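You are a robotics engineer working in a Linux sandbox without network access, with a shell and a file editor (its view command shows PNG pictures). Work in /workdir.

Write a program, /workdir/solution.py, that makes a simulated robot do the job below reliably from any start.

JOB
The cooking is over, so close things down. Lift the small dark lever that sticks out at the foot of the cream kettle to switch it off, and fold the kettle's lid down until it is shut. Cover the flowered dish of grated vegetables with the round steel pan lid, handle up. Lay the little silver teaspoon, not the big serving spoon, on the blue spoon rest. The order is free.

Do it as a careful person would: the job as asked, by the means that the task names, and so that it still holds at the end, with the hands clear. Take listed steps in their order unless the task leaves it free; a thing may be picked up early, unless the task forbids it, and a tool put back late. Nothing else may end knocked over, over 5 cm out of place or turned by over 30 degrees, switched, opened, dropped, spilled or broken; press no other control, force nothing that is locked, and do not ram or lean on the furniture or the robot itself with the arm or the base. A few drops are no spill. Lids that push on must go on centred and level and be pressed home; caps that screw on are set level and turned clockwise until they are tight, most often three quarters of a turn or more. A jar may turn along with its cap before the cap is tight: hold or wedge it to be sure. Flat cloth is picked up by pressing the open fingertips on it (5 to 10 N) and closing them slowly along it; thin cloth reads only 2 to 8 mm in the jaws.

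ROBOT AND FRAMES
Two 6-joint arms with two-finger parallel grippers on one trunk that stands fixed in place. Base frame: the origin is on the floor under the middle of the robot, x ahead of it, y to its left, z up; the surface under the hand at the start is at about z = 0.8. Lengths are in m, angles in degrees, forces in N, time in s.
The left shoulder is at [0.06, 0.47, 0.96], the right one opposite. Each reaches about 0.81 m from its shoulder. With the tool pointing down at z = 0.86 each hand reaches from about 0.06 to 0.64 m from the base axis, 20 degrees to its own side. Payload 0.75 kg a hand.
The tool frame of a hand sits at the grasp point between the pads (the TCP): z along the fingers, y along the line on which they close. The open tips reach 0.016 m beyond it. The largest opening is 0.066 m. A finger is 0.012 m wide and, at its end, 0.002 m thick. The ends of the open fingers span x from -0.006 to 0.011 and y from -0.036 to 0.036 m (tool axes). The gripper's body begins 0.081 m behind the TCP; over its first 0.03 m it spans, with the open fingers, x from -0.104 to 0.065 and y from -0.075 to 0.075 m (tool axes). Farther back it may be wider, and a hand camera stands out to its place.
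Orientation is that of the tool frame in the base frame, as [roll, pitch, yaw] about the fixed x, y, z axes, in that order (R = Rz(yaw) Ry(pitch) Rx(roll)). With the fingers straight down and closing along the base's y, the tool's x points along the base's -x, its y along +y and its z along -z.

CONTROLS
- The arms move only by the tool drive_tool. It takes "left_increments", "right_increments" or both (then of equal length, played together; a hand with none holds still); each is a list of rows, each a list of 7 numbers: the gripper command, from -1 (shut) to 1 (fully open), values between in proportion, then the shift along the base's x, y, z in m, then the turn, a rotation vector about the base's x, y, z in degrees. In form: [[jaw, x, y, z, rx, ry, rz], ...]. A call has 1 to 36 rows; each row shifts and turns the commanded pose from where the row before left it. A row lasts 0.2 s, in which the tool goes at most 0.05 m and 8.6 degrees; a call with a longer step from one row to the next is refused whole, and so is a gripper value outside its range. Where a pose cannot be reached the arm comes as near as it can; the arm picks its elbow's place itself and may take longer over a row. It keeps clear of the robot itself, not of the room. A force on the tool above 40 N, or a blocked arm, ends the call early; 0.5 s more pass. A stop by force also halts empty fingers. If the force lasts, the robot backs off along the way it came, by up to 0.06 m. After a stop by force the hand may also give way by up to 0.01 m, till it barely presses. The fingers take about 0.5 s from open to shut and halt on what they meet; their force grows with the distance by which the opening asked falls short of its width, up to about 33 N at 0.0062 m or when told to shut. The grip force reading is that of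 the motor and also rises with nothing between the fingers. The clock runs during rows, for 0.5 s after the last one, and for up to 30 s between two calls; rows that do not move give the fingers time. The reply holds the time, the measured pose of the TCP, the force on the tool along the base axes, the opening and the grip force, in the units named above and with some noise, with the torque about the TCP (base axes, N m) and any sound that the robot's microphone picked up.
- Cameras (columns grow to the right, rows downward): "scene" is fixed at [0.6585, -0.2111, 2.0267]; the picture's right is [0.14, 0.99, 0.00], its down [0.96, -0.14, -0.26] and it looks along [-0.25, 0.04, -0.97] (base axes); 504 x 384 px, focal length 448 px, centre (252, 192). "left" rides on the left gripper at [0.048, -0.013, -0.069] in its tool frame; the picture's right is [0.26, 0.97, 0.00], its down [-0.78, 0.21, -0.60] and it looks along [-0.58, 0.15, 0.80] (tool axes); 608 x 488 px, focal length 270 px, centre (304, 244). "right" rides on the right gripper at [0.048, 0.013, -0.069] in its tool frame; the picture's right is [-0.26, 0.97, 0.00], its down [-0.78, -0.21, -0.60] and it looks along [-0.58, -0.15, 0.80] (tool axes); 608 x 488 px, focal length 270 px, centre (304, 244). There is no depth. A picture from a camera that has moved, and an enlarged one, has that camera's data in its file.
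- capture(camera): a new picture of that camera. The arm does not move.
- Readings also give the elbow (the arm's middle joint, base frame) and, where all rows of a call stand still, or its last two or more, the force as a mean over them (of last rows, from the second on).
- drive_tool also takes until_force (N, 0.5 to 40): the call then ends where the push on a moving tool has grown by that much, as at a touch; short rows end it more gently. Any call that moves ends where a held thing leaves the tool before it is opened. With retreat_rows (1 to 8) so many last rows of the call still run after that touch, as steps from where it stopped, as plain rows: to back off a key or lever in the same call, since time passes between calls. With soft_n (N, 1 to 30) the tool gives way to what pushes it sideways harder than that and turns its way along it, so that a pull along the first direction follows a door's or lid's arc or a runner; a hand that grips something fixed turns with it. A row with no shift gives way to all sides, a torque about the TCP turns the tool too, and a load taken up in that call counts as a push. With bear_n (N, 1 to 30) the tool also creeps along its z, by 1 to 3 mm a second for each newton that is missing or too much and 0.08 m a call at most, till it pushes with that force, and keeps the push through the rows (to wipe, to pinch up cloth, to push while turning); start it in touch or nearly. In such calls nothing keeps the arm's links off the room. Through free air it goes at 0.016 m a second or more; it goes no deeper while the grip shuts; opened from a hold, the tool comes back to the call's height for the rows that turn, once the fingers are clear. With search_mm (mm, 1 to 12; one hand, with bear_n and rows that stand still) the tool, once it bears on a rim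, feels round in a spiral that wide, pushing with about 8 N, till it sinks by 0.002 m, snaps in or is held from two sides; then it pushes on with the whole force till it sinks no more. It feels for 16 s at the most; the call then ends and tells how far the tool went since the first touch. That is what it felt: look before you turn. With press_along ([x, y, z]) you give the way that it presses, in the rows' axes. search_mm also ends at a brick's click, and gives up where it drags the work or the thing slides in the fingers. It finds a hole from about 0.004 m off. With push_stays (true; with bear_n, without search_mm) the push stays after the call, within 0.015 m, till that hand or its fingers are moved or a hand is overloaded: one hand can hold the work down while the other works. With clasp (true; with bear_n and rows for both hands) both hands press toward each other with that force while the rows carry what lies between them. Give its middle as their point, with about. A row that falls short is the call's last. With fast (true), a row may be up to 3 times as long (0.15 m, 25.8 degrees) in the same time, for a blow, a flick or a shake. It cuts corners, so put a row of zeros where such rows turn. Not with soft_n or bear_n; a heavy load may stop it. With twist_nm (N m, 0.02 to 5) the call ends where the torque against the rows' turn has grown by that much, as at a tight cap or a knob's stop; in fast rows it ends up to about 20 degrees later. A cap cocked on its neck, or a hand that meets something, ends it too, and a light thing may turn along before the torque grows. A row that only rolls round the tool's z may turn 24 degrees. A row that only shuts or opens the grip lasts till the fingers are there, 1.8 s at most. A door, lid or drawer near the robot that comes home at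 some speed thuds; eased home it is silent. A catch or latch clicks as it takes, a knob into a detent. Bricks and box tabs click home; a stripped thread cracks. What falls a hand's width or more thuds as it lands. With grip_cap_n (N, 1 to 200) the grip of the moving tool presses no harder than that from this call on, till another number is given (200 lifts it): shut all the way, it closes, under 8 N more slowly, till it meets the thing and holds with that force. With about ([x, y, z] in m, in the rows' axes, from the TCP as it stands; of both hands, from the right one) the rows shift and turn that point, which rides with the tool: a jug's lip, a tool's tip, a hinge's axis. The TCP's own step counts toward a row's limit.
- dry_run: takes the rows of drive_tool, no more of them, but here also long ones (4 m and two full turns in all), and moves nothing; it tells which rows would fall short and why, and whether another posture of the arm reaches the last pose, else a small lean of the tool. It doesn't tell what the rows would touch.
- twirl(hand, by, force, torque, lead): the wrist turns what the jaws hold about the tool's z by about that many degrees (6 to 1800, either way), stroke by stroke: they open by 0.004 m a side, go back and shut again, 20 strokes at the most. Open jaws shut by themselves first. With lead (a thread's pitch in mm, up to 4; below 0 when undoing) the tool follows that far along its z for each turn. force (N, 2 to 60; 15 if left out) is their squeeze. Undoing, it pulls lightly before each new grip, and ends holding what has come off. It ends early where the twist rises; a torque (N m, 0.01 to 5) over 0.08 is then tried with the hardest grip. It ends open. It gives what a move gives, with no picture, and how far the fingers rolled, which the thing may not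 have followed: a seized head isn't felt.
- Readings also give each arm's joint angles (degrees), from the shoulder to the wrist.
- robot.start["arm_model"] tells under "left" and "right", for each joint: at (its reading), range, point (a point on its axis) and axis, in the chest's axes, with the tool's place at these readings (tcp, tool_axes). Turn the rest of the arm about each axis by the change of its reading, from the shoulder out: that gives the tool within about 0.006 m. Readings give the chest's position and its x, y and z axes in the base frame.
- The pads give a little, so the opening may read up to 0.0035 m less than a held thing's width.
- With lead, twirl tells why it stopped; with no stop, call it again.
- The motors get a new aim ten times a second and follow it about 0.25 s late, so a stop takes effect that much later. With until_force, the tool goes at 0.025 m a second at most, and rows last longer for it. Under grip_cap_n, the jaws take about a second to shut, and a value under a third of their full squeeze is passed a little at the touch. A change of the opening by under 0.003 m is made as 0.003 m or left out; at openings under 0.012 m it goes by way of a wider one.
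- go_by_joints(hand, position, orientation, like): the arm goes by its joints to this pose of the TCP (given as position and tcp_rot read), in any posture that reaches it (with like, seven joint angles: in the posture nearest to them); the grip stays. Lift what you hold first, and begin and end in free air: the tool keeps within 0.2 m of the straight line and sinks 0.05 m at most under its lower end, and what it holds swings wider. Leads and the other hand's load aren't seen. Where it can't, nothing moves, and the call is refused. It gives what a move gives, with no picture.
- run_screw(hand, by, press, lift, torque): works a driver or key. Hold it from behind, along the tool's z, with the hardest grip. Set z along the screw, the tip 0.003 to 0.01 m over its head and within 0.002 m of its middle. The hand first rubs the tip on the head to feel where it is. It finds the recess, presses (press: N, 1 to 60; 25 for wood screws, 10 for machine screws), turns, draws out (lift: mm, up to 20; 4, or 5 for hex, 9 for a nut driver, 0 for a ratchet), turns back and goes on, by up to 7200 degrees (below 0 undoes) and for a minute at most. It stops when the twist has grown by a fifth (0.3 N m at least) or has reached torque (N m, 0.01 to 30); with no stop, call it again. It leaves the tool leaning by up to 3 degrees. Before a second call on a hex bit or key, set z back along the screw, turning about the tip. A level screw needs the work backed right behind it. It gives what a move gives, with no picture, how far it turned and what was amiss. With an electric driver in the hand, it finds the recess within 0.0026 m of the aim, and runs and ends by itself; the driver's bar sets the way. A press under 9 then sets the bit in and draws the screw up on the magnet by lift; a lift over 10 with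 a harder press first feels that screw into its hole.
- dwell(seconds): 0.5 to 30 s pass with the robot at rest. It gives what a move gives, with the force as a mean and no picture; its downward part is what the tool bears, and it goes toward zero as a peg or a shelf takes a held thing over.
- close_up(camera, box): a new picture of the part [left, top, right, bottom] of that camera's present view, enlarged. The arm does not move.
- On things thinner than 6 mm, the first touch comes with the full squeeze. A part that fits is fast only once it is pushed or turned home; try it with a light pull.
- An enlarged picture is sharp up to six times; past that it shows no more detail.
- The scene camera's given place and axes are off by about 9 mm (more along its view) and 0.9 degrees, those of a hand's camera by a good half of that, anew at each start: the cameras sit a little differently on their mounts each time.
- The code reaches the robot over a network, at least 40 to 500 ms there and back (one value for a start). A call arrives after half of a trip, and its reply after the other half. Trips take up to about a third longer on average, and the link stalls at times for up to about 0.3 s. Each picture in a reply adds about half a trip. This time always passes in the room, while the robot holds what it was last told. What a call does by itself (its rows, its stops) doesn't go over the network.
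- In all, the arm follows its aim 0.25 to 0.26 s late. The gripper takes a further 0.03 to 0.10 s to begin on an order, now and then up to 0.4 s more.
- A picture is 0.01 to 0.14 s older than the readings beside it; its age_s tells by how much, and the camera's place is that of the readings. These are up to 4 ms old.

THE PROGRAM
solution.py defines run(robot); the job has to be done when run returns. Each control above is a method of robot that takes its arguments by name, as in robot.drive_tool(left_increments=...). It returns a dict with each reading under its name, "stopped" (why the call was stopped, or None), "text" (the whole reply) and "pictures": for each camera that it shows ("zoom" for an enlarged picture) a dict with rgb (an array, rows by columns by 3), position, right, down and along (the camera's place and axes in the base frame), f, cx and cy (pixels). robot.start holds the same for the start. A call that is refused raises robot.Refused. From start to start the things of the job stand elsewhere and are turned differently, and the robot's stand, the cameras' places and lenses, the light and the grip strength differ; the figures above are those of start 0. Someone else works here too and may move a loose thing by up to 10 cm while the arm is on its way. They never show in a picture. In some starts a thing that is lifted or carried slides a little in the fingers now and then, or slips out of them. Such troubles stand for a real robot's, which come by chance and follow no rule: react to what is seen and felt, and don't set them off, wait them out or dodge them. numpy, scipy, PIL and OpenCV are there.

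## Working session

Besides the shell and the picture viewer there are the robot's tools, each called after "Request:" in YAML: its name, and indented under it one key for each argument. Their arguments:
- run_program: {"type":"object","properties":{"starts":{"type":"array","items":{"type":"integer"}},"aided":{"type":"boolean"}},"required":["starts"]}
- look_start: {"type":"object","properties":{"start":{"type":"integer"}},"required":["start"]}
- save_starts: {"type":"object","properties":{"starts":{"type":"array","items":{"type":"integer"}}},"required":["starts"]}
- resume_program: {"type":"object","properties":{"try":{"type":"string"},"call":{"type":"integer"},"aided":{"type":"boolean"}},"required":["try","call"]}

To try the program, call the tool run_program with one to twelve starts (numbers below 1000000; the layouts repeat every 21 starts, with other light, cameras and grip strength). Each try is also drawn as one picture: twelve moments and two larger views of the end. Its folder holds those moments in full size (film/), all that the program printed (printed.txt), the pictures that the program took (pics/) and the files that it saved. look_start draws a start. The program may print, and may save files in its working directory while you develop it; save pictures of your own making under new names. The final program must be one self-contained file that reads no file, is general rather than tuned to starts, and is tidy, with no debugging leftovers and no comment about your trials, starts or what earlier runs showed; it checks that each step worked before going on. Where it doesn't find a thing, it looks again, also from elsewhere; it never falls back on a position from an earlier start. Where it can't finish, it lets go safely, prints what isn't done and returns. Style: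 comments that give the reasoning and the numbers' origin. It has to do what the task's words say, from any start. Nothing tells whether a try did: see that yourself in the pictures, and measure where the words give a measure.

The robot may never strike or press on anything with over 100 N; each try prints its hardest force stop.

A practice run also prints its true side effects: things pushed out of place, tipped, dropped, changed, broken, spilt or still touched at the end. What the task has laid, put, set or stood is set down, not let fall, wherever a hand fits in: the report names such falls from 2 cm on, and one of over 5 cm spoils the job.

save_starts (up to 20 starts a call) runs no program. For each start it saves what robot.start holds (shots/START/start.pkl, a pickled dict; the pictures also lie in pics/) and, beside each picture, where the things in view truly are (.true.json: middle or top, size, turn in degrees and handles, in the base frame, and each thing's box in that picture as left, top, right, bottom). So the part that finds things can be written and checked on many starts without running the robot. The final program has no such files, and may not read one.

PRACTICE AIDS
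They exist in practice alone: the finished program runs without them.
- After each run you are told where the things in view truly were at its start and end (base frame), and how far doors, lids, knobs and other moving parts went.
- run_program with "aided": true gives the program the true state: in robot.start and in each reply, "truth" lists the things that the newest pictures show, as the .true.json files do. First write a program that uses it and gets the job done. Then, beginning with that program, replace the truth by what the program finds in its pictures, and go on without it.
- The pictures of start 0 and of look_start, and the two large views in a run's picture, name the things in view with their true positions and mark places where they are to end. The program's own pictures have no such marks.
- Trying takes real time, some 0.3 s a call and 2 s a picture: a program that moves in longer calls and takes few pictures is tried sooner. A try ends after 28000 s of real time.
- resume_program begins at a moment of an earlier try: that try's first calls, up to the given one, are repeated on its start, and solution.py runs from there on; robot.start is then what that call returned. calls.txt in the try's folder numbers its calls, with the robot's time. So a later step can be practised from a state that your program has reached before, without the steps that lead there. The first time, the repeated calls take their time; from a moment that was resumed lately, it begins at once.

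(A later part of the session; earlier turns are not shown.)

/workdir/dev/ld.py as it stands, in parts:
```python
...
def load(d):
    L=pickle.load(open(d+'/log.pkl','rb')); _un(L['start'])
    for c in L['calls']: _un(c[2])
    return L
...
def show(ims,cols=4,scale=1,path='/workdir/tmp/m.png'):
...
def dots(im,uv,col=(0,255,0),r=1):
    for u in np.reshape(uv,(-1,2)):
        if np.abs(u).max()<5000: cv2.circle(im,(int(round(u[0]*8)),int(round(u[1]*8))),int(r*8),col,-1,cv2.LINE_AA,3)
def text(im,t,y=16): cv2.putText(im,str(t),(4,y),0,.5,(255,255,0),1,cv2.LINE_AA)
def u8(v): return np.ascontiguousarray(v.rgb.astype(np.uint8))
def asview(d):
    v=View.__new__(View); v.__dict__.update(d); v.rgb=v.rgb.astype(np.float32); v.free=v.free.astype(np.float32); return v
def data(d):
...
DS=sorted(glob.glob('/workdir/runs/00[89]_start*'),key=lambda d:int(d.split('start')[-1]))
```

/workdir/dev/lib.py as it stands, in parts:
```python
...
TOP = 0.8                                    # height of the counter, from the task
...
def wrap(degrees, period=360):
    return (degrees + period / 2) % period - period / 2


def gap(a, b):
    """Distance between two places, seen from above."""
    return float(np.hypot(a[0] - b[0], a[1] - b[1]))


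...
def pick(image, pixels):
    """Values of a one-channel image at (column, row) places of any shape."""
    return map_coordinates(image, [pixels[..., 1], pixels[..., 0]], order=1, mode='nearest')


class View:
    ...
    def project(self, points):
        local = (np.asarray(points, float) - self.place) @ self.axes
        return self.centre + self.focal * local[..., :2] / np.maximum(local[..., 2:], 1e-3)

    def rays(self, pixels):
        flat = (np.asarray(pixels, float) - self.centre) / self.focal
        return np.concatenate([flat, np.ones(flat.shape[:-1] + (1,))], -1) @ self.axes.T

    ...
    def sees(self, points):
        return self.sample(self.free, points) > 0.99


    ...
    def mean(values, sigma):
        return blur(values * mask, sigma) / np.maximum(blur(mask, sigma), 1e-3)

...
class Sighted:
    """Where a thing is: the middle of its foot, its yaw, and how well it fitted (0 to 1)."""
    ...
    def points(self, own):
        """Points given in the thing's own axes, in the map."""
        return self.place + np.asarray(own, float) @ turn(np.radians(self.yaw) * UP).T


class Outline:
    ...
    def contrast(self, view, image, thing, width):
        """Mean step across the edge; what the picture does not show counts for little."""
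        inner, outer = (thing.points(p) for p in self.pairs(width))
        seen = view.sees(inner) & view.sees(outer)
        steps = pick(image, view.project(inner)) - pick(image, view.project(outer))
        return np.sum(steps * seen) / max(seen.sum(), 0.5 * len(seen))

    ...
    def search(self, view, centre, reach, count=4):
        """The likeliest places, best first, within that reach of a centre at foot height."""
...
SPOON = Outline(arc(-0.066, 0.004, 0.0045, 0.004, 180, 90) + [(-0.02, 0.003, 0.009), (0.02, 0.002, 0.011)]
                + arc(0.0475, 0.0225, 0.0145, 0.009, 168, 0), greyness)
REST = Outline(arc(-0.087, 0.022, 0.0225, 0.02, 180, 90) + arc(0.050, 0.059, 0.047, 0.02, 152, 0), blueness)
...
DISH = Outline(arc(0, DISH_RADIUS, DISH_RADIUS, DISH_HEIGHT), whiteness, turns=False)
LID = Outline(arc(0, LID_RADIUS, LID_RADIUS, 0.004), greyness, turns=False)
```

View /workdir/tmp/m.png

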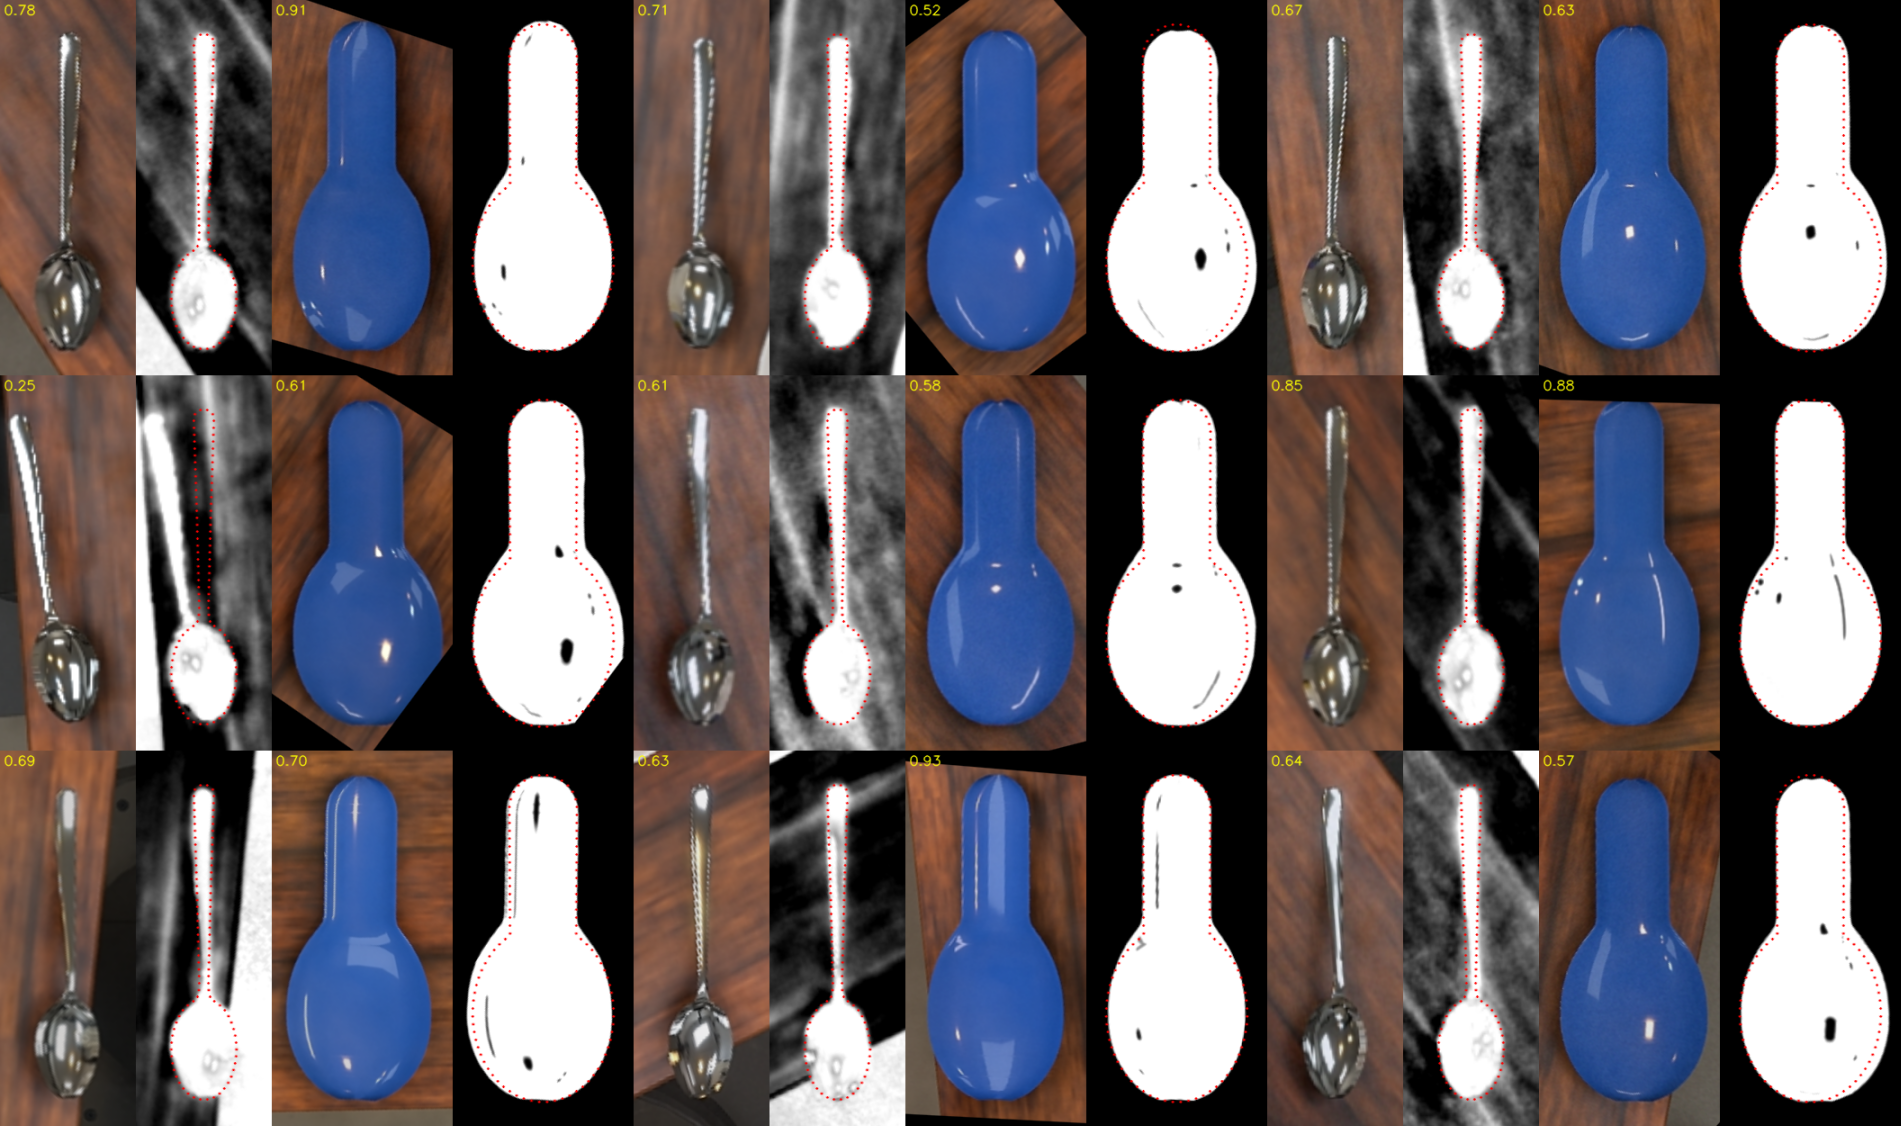

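```bash
cd /workdir; cat > tmp/a.py <<'E'
import json,pickle,numpy as np,sys
for s in range(40):
    T={}
    for c in ['scene','right','left']:
        for t in json.load(open(f'shots/{s}/pics/000_{c}.true.json'))['things']: T.setdefault(t['name'],t)
    f=lambda n:T[n]['size'] if n in T else None
    if s<25: print(s,'K',f('kettle'),'L',f('steel pan lid'),'D',f('flowered bowl'),'S',f('teaspoon'),'R',f('spoon rest'),T.get('kettle lid',{}).get('now'))
E
python3 tmp/a.py
```

```text
0 K [0.219, 0.156, 0.196] L [0.164, 0.164, 0.035] D [0.175, 0.172, 0.05] S [0.14, 0.029, 0.014] R [0.218, 0.095, 0.028] 81.7
1 K [0.219, 0.156, 0.196] L [0.164, 0.164, 0.035] D [0.175, 0.172, 0.05] S [0.14, 0.029, 0.014] R [0.218, 0.095, 0.028] 81.7
2 K [0.219, 0.156, 0.196] L [0.164, 0.164, 0.035] D [0.175, 0.172, 0.05] S [0.14, 0.029, 0.014] R [0.218, 0.095, 0.028] 81.7
3 K [0.219, 0.156, 0.196] L [0.164, 0.164, 0.035] D [0.175, 0.172, 0.05] S [0.14, 0.029, 0.014] R [0.218, 0.095, 0.028] 81.7
4 K [0.219, 0.156, 0.196] L [0.164, 0.164, 0.035] D [0.175, 0.172, 0.05] S [0.14, 0.029, 0.014] R [0.218, 0.095, 0.028] 81.7
5 K [0.219, 0.156, 0.196] L [0.164, 0.164, 0.035] D [0.175, 0.172, 0.05] S [0.14, 0.029, 0.014] R [0.218, 0.095, 0.028] 81.7
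6 K [0.219, 0.156, 0.196] L [0.164, 0.164, 0.035] D [0.175, 0.172, 0.05] S [0.14, 0.029, 0.014] R [0.218, 0.095, 0.028] 81.7
7 K [0.219, 0.156, 0.196] L [0.164, 0.164, 0.035] D [0.175, 0.172, 0.05] S [0.14, 0.029, 0.014] R [0.218, 0.095, 0.028] 81.7
8 K [0.219, 0.156, 0.196] L [0.164, 0.164, 0.035] D [0.175, 0.172, 0.05] S [0.14, 0.029, 0.014] R [0.218, 0.095, 0.028] 81.7
9 K None L [0.164, 0.164, 0.035] D [0.175, 0.172, 0.05] S [0.14, 0.029, 0.014] R [0.218, 0.095, 0.028] 81.7
10 K None L [0.164, 0.164, 0.035] D [0.175, 0.172, 0.05] S [0.14, 0.029, 0.014] R [0.218, 0.095, 0.028] 81.7
11 K [0.219, 0.156, 0.196] L [0.164, 0.164, 0.035] D [0.175, 0.172, 0.05] S [0.14, 0.029, 0.014] R [0.218, 0.095, 0.028] 81.7
12 K [0.219, 0.156, 0.196] L [0.164, 0.164, 0.035] D [0.175, 0.172, 0.05] S [0.14, 0.029, 0.014] R [0.218, 0.095, 0.028] 81.7
13 K [0.219, 0.156, 0.196] L [0.164, 0.164, 0.035] D [0.175, 0.172, 0.05] S [0.14, 0.029, 0.014] R [0.218, 0.095, 0.028] 81.7
14 K [0.219, 0.156, 0.196] L [0.164, 0.164, 0.035] D [0.175, 0.172, 0.05] S [0.14, 0.029, 0.014] R [0.218, 0.095, 0.028] 81.7
15 K [0.219, 0.156, 0.196] L [0.164, 0.164, 0.035] D [0.175, 0.172, 0.05] S [0.14, 0.029, 0.014] R [0.218, 0.095, 0.028] 81.7
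16 K [0.219, 0.156, 0.196] L [0.164, 0.164, 0.035] D [0.175, 0.172, 0.05] S [0.14, 0.029, 0.014] R [0.218, 0.095, 0.028] 81.7
17 K [0.219, 0.156, 0.196] L [0.164, 0.164, 0.035] D [0.175, 0.172, 0.05] S [0.14, 0.029, 0.014] R [0.218, 0.095, 0.028] 81.7
18 K [0.219, 0.156, 0.196] L [0.164, 0.164, 0.035] D [0.175, 0.172, 0.05] S [0.14, 0.029, 0.014] R [0.218, 0.095, 0.028] 81.7
19 K [0.219, 0.156, 0.196] L [0.164, 0.164, 0.035] D [0.175, 0.172, 0.05] S [0.14, 0.029, 0.014] R [0.218, 0.095, 0.028] 81.7
20 K [0.219, 0.156, 0.196] L [0.164, 0.164, 0.035] D [0.175, 0.172, 0.05] S [0.14, 0.029, 0.014] R [0.218, 0.095, 0.028] 81.7
21 K [0.219, 0.156, 0.196] L [0.164, 0.164, 0.035] D [0.175, 0.172, 0.05] S [0.14, 0.029, 0.014] R [0.218, 0.095, 0.028] 81.7
22 K [0.219, 0.156, 0.196] L [0.164, 0.164, 0.035] D [0.175, 0.172, 0.05] S [0.14, 0.029, 0.014] R [0.218, 0.095, 0.028] 81.7
23 K [0.219, 0.156, 0.196] L [0.164, 0.164, 0.035] D [0.175, 0.172, 0.05] S [0.14, 0.029, 0.014] R [0.218, 0.095, 0.028] 81.7
24 K None L [0.164, 0.164, 0.035] D [0.175, 0.172, 0.05] S [0.14, 0.029, 0.014] R [0.218, 0.095, 0.028] 81.7
```

```bash
cd /workdir; cat > tmp/a.py <<'E'
import sys; sys.path.insert(0,'dev')
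from ld import *
res=pickle.load(open('tmp/res.pkl','rb')); ims=[]
def free(O,v,f):
    im=O.colour(v); E=O.edge.copy()
    def c(x,w):
        O.edge=E*[1+x[3]/100,1+x[4]/100,1]; r=O.contrast(v,im,Sighted(f.place+[x[0]/1e3,x[1]/1e3,0],f.yaw+x[2]*O.turns),w); O.edge=E; return -r
    x=np.zeros(5)
    for w in (.008,.004,.002,.001): x=minimize(c,x,args=(w,),method='Nelder-Mead',options=dict(initial_simplex=x+500*w*np.eye(6,5,-1),xatol=.05,fatol=1e-4)).x
    return '%5.1f %5.1f (%.2f)'%(x[3],x[4],-c(x,.003))
for d in DS:
    D=data(d); T=D['truth0']; s=d[-7:]
    for n,O,h in (('spoon rest',REST,'rest'),('flowered bowl',DISH,'cal'),('steel pan lid',LID,None)):
        f=res[d,n]
        if O.turns and abs(wrap(f.yaw-T[n]['yaw']))>90: f.yaw+=180
        s+=' | '+free(O,D['survey'],f)
        if h: s+=' hand '+free(O,D[h],f)
    print(s,'scale %.1f'%(D['errors'][12]*100))
E
python3 tmp/a.py
```

```text
_start0 |   1.3   0.0 (0.92) hand   3.1   5.5 (0.86) |   1.8   1.7 (1.00) hand   2.2   1.8 (0.93) |   1.6   1.4 (0.60) scale 0.7
_start1 |  -1.4   8.9 (0.91) hand  -8.9  -0.4 (0.86) |   0.3   0.2 (1.00) hand   0.1  -0.5 (0.97) |   0.2   0.7 (0.59) scale -0.8
_start3 |  -0.3   6.2 (0.91) hand  -1.5  -1.4 (0.87) |   1.4   1.4 (1.00) hand   2.0   1.4 (0.88) |   1.4   1.4 (0.65) scale 0.3
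_start5 |  -0.4   9.4 (0.92) hand  -4.6   2.7 (0.86) |   1.2   0.9 (0.99) hand   1.4   1.1 (0.90) |   0.6   0.8 (0.68) scale 0.2
_start7 |   0.0   7.3 (0.90) hand  -0.4   0.3 (0.81) |   2.4   2.3 (1.00) hand   2.3   1.9 (0.88) |   2.5   2.1 (0.71) scale 0.9
_start8 |   0.6   2.3 (0.92) hand  11.1   4.3 (0.88) |   3.0   2.7 (1.00) hand   2.7   2.2 (0.92) |   2.2   2.1 (0.65) scale 1.5
_start9 |  -0.3   4.3 (0.90) hand -10.0  -0.3 (0.92) |   0.2   0.1 (1.00) hand   1.4   1.0 (0.81) |  -0.1  -0.4 (0.64) scale -0.7
start11 |   0.3  -0.7 (0.92) hand   5.9   4.5 (0.79) |   0.6   0.7 (1.00) hand   1.8   0.7 (0.90) |   0.8   0.4 (0.65) scale -0.4
start18 |  -0.8   7.9 (0.93) hand  -2.9   2.1 (0.86) |   0.4   0.1 (1.00) hand  -0.3  -0.4 (0.92) |   0.2  -0.3 (0.69) scale -0.5
start19 |   1.2   4.0 (0.91) hand  -7.8   1.9 (0.93) |   1.6   1.8 (1.00) hand   1.5   1.5 (0.89) |   1.8   1.2 (0.64) scale 0.5
```

```bash
cd /workdir; cat > tmp/a.py <<'E'
import sys; sys.path.insert(0,'dev')
from ld import *
res=pickle.load(open('tmp/res.pkl','rb')); ims=[]
for d in DS:
    D=data(d); T=D['truth0']; f=res[d,'spoon rest']
    if abs(wrap(f.yaw-T['spoon rest']['yaw']))>90: f.yaw+=180
    V=[asview(k['view']) for n,t,k in D['L']['notes'] if t=='look']
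    for v in V:
        P=f.points(REST.edge); el=np.degrees(np.arctan2(v.place[2]-TOP,gap(v.place,f.place)))
        if v.sees(P).mean()>.9 and el<50:
            uv=v.project(P); c=uv.mean(0); r=np.abs(uv-c).max()*1.25; s=150/r
            im=cv2.warpAffine(u8(v),np.float32([[-s,0,150+s*c[0]],[0,-s,100+s*c[1]]]),(300,200),flags=cv2.INTER_CUBIC); dots(im,-(uv-c)*s+[150,100],(255,0,0),.7); text(im,'%s %.0f'%(d[-7:],el)); ims.append(im)
show(ims[:20],5,1.2)
E
python3 tmp/a.py
```

```text
Traceback (most recent call last):
  File "/workdir/tmp/a.py", line 13, in <module>
    show(ims[:20],5,1.2)
    ~~~~^^^^^^^^^^^^^^^^
  File "/workdir/dev/ld.py", line 20, in show
    h=max(i.shape[0] for i in out); w=max(i.shape[1] for i in out)
ValueError: max() iterable argument is empty
```

View /workdir/tmp/m.png

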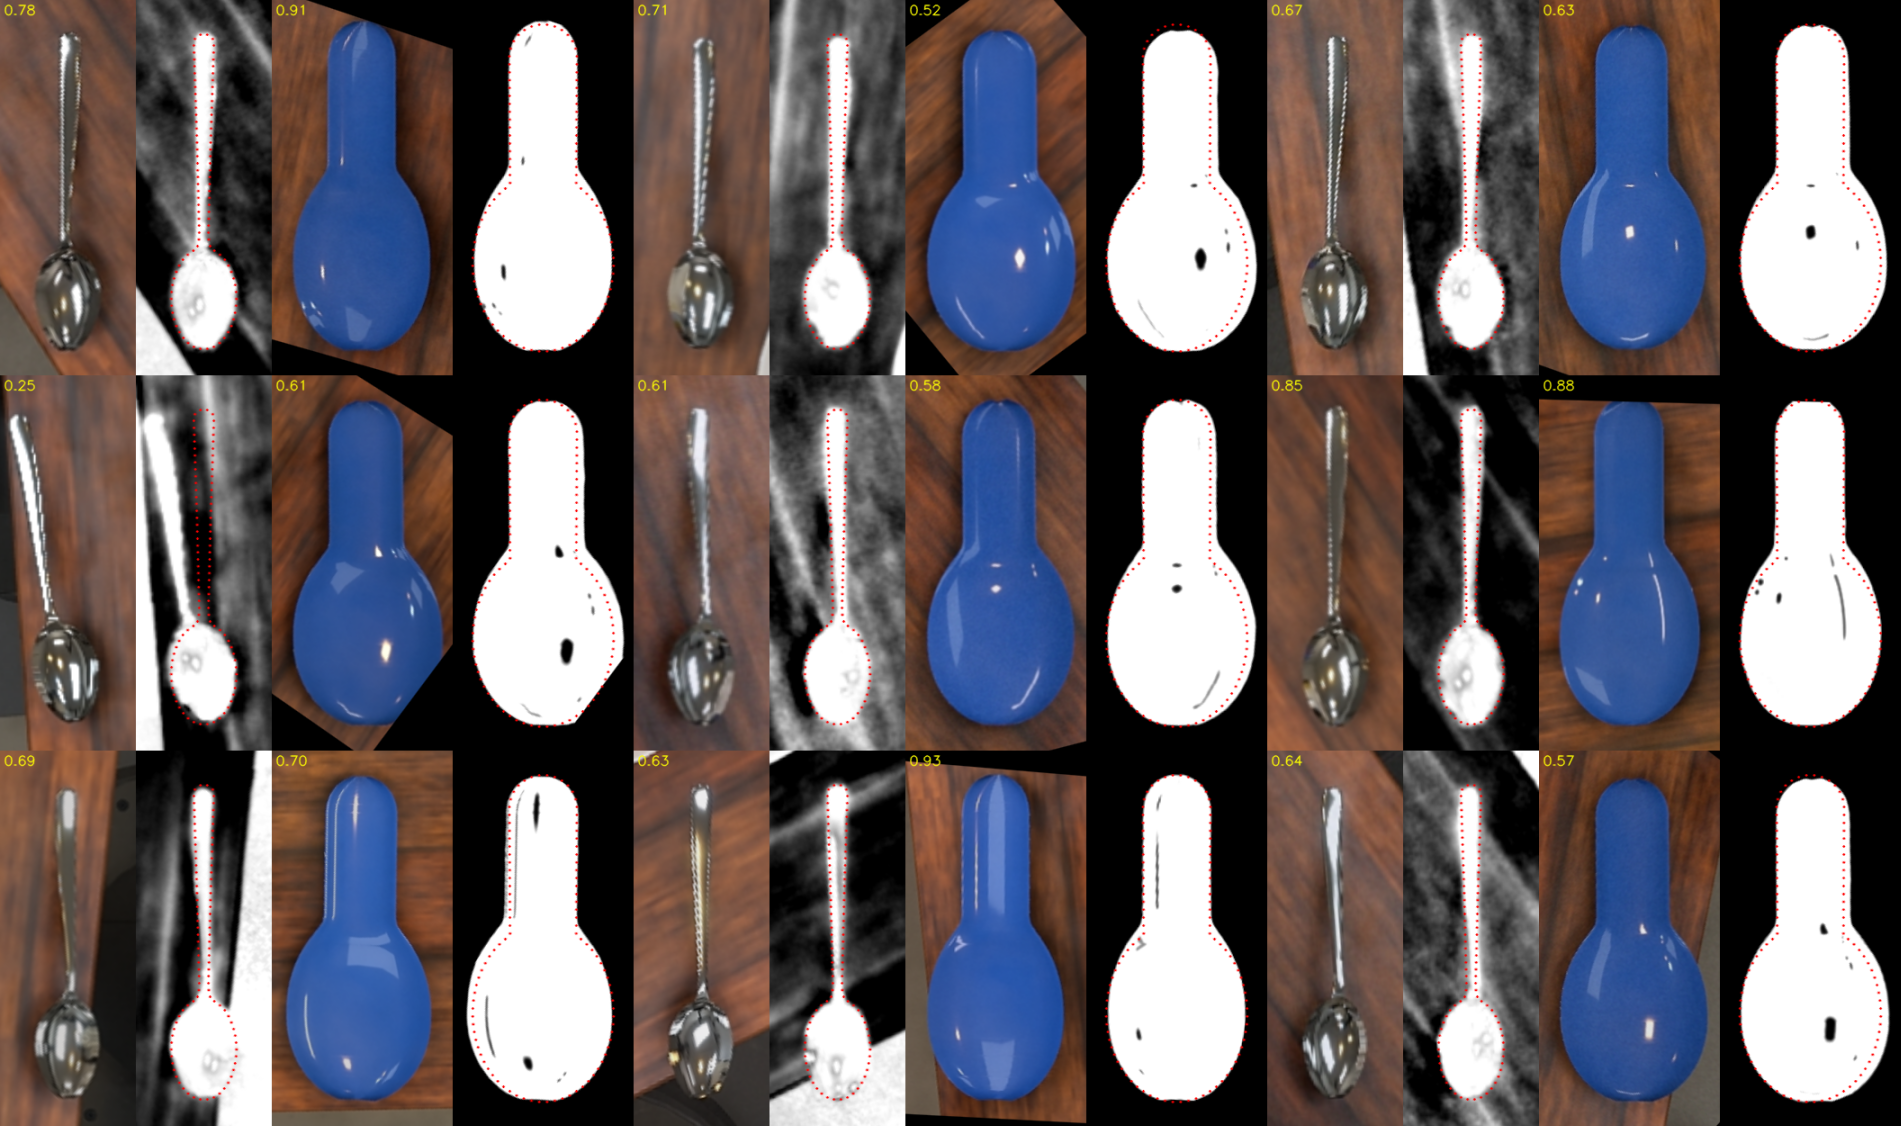

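```bash
cd /workdir; sed -i 's/mean()>.9 and el<50/mean()>.6 and el<75/; s/show(ims\[:20\],5,1.2)/show(ims[:12],4,1)/' tmp/a.py; rm tmp/m.png; python3 tmp/a.py
```

```text
(no output)
```

View /workdir/tmp/m.png

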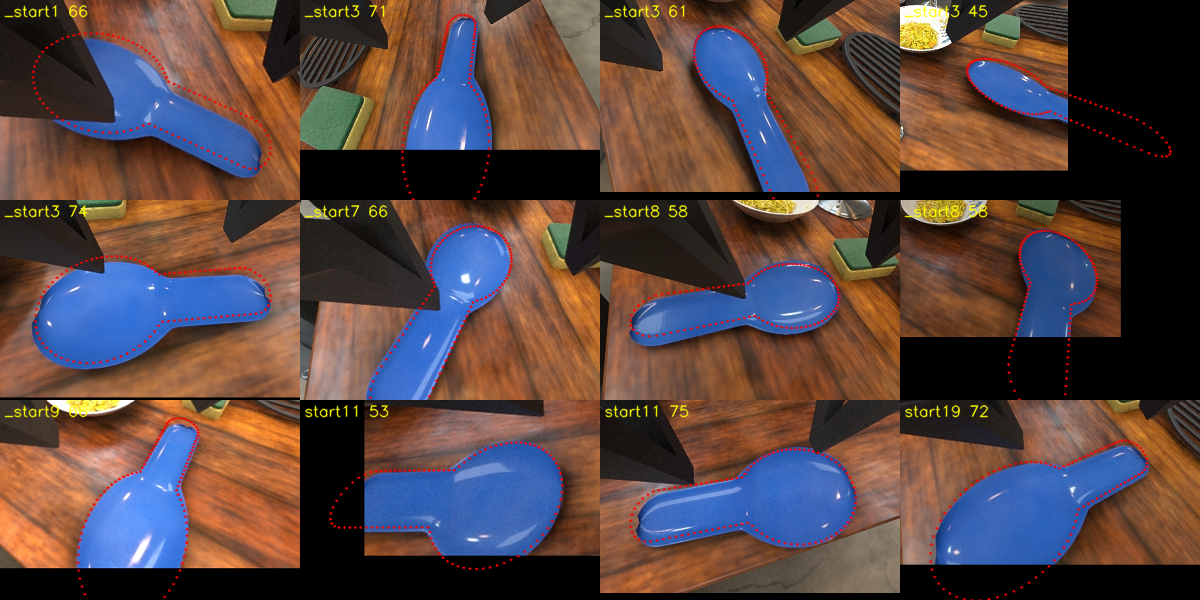

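```bash
cd /workdir; cat > tmp/shape.py <<'E'
import sys; sys.path.insert(0,'dev')
from ld import *
from scipy.sparse import lil_matrix
name=sys.argv[1]; O={'spoon rest':REST,'teaspoon':SPOON}[name]
S=[]
for d in DS:
    D=data(d); T=D['truth0']; c=np.array(T[name]['centre']); c[2]=TOP
    f=min(O.search(D['survey'],c,.04),key=lambda f:abs(wrap(f.yaw-T[name]['yaw']))>30)
    V=[D['survey'],D['z '+name]]
    moved=gap(D['truth'][name]['centre'],c)>.005
    for n,t,k in D['L']['notes']:
        if t=='look' and k['c']>.7:
            v=asview(k['view']).moved(*k['seen'])
            if moved and k['name']!='cal': continue
            if v.sees(f.points(O.edge)).mean()>.4 and np.linalg.norm(v.place-f.place)<.35: V.append(v)
    S.append((f,1+D['errors'][12],[(v,O.colour(v)) for v in V]))
print([len(s[2]) for s in S])
n=len(O.edge); dn=np.zeros(n); z=O.edge[:,2].copy(); poses=np.zeros((len(S),3))
def pts(i,dn,z,p):
    f,sc,_=S[i]; E=O.edge+dn[:,None]*O.normals; E[:,2]=z
    return Sighted(f.place+[p[0],p[1],0],f.yaw+p[2]*1000).points(E*sc)
for reach in (.008,.005,.003,.002):
    M=[]
    for i,(f,sc,V) in enumerate(S):
        P=pts(i,dn,z,poses[i]); N=Sighted([0,0,0],f.yaw).points(O.normals)
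        for v,im in V:
            r=reach if name!='teaspoon' else min(reach,.004)
            o=np.arange(-r,r,.0002); Q=P[:,None]+o[:,None]*N[:,None]
            g=pick(im,v.project(Q-.0008*N[:,None]))-pick(im,v.project(Q+.0008*N[:,None]))
            g=cv2.GaussianBlur(g,(7,1),1.5); k=g.argmax(1); ok=(g.max(1)>.3)&v.sees(P+.004*N)&v.sees(P-.004*N)
            M.append((i,v,v.rays(v.project(Q[np.arange(n),k])),N,ok))
    def res(x):
        dn,z,p=x[:n],x[n:2*n],x[2*n:].reshape(-1,3); r=[]
        for i,v,ray,N,ok in M:
            P=pts(i,dn,z,p[i]); H=v.place+ray*((P[:,2:]-v.place[2])/ray[:,2:]); r.append(((H-P)*N).sum(1)*ok*1e3)
        for a in (dn,z):
            for h in (a[:50],a[50:]): r.append(np.diff(h,2)*1.5e3)
        r.append(dn*1e2); r.append((z-O.edge[:,2])*2e1)
        return np.concatenate(r)
    x=least_squares(res,np.r_[dn,z,poses.ravel()],loss='soft_l1',f_scale=.5,x_scale=1e-3,max_nfev=8,diff_step=None).x
    dn,z,poses=x[:n],x[n:2*n],x[2*n:].reshape(-1,3); r=res(x)[:n*len(M)]; print(np.median(np.abs(r[r!=0])))
E=O.edge+dn[:,None]*O.normals; E[:,2]=z
for k in list(range(0,50,3))+[49]: print((np.r_[E[k],E[50+k]]*1e3).round(1))
E
python3 tmp/shape.py 'spoon rest' & python3 tmp/shape.py teaspoon > tmp/o.txt; wait; cat tmp/o.txt
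```

```text
[5, 5, 6, 6, 6, 5, 5, 7, 3, 7]
0.5876374753476051
0.21880983695011266
0.20013118097549865
0.19743426410820575
[-106.2    2.     7.9 -106.3   -2.     6.4]
[-100.5   15.    12.8 -101.5  -16.     8.2]
[-87.7  22.   14.1 -87.8 -24.1   8. ]
[-71.9  23.1  14.9 -71.9 -24.8   8.4]
[-56.1  23.3  15.5 -56.1 -24.6   9.3]
[-40.3  23.4  16.1 -40.3 -24.5   9.9]
[-24.5  23.6  16.9 -24.5 -24.3  11. ]
[ -8.7  25.   18.   -8.7 -25.1  11.5]
[  1.4  31.5  19.7   1.9 -30.9  11. ]
[ 15.5  40.2  21.7  16.  -39.2  10.4]
[ 30.7  45.6  23.1  31.  -44.6  10.4]
[ 46.5  48.   24.1  46.6 -46.7  11. ]
[ 62.6  47.7  24.9  62.4 -46.6  11.9]
[ 78.5  44.1  24.8  78.  -43.   13.3]
[ 93.2  36.3  24.6  92.6 -35.6  14.9]
[105.   24.3  23.3 104.5 -24.   17. ]
[110.9   8.4  19.6 111.   -8.4  18.4]
[111.2   3.   17.5 111.   -2.9  17.8]
[3, 6, 5, 4, 2, 6, 4, 3, 5, 6]
0.2666086905450357
0.2479830528077972
0.2606677460986268
0.2161533173738638
[-70.2   1.8   2.9 -70.   -1.7   2.9]
[-61.9   4.8   1.6 -61.9  -4.8   2.2]
[-52.6   4.6   0.9 -52.7  -4.6   2.2]
[-43.4   4.6   1.5 -43.4  -4.4   3. ]
[-34.2   4.3   3.3 -34.2  -4.1   4.4]
[-24.9   3.9   5.  -24.9  -3.7   6.3]
[-15.7   3.4   6.9 -15.7  -3.3   8.5]
[-6.5  2.9  8.9 -6.5 -2.9 10.3]
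[ 2.8  2.5 10.7  2.8 -2.5 12.2]
[12.   2.4 12.5 12.  -2.3 13.8]
[21.1  2.7 12.5 21.1 -3.  13.2]
[27.7  7.4 11.1 27.4 -7.7 11.9]
[ 35.5  12.4   9.5  35.3 -13.    9.9]
[ 44.6  14.2   8.6  44.5 -15.    9.7]
[ 53.5  12.8   8.8  53.7 -13.7  10.5]
[ 61.6   9.5   9.6  62.  -10.1  10.5]
[67.8  3.9 10.4 68.2 -4.1 10.5]
[68.7  1.1 10.4 68.8 -1.2 10.2]
```

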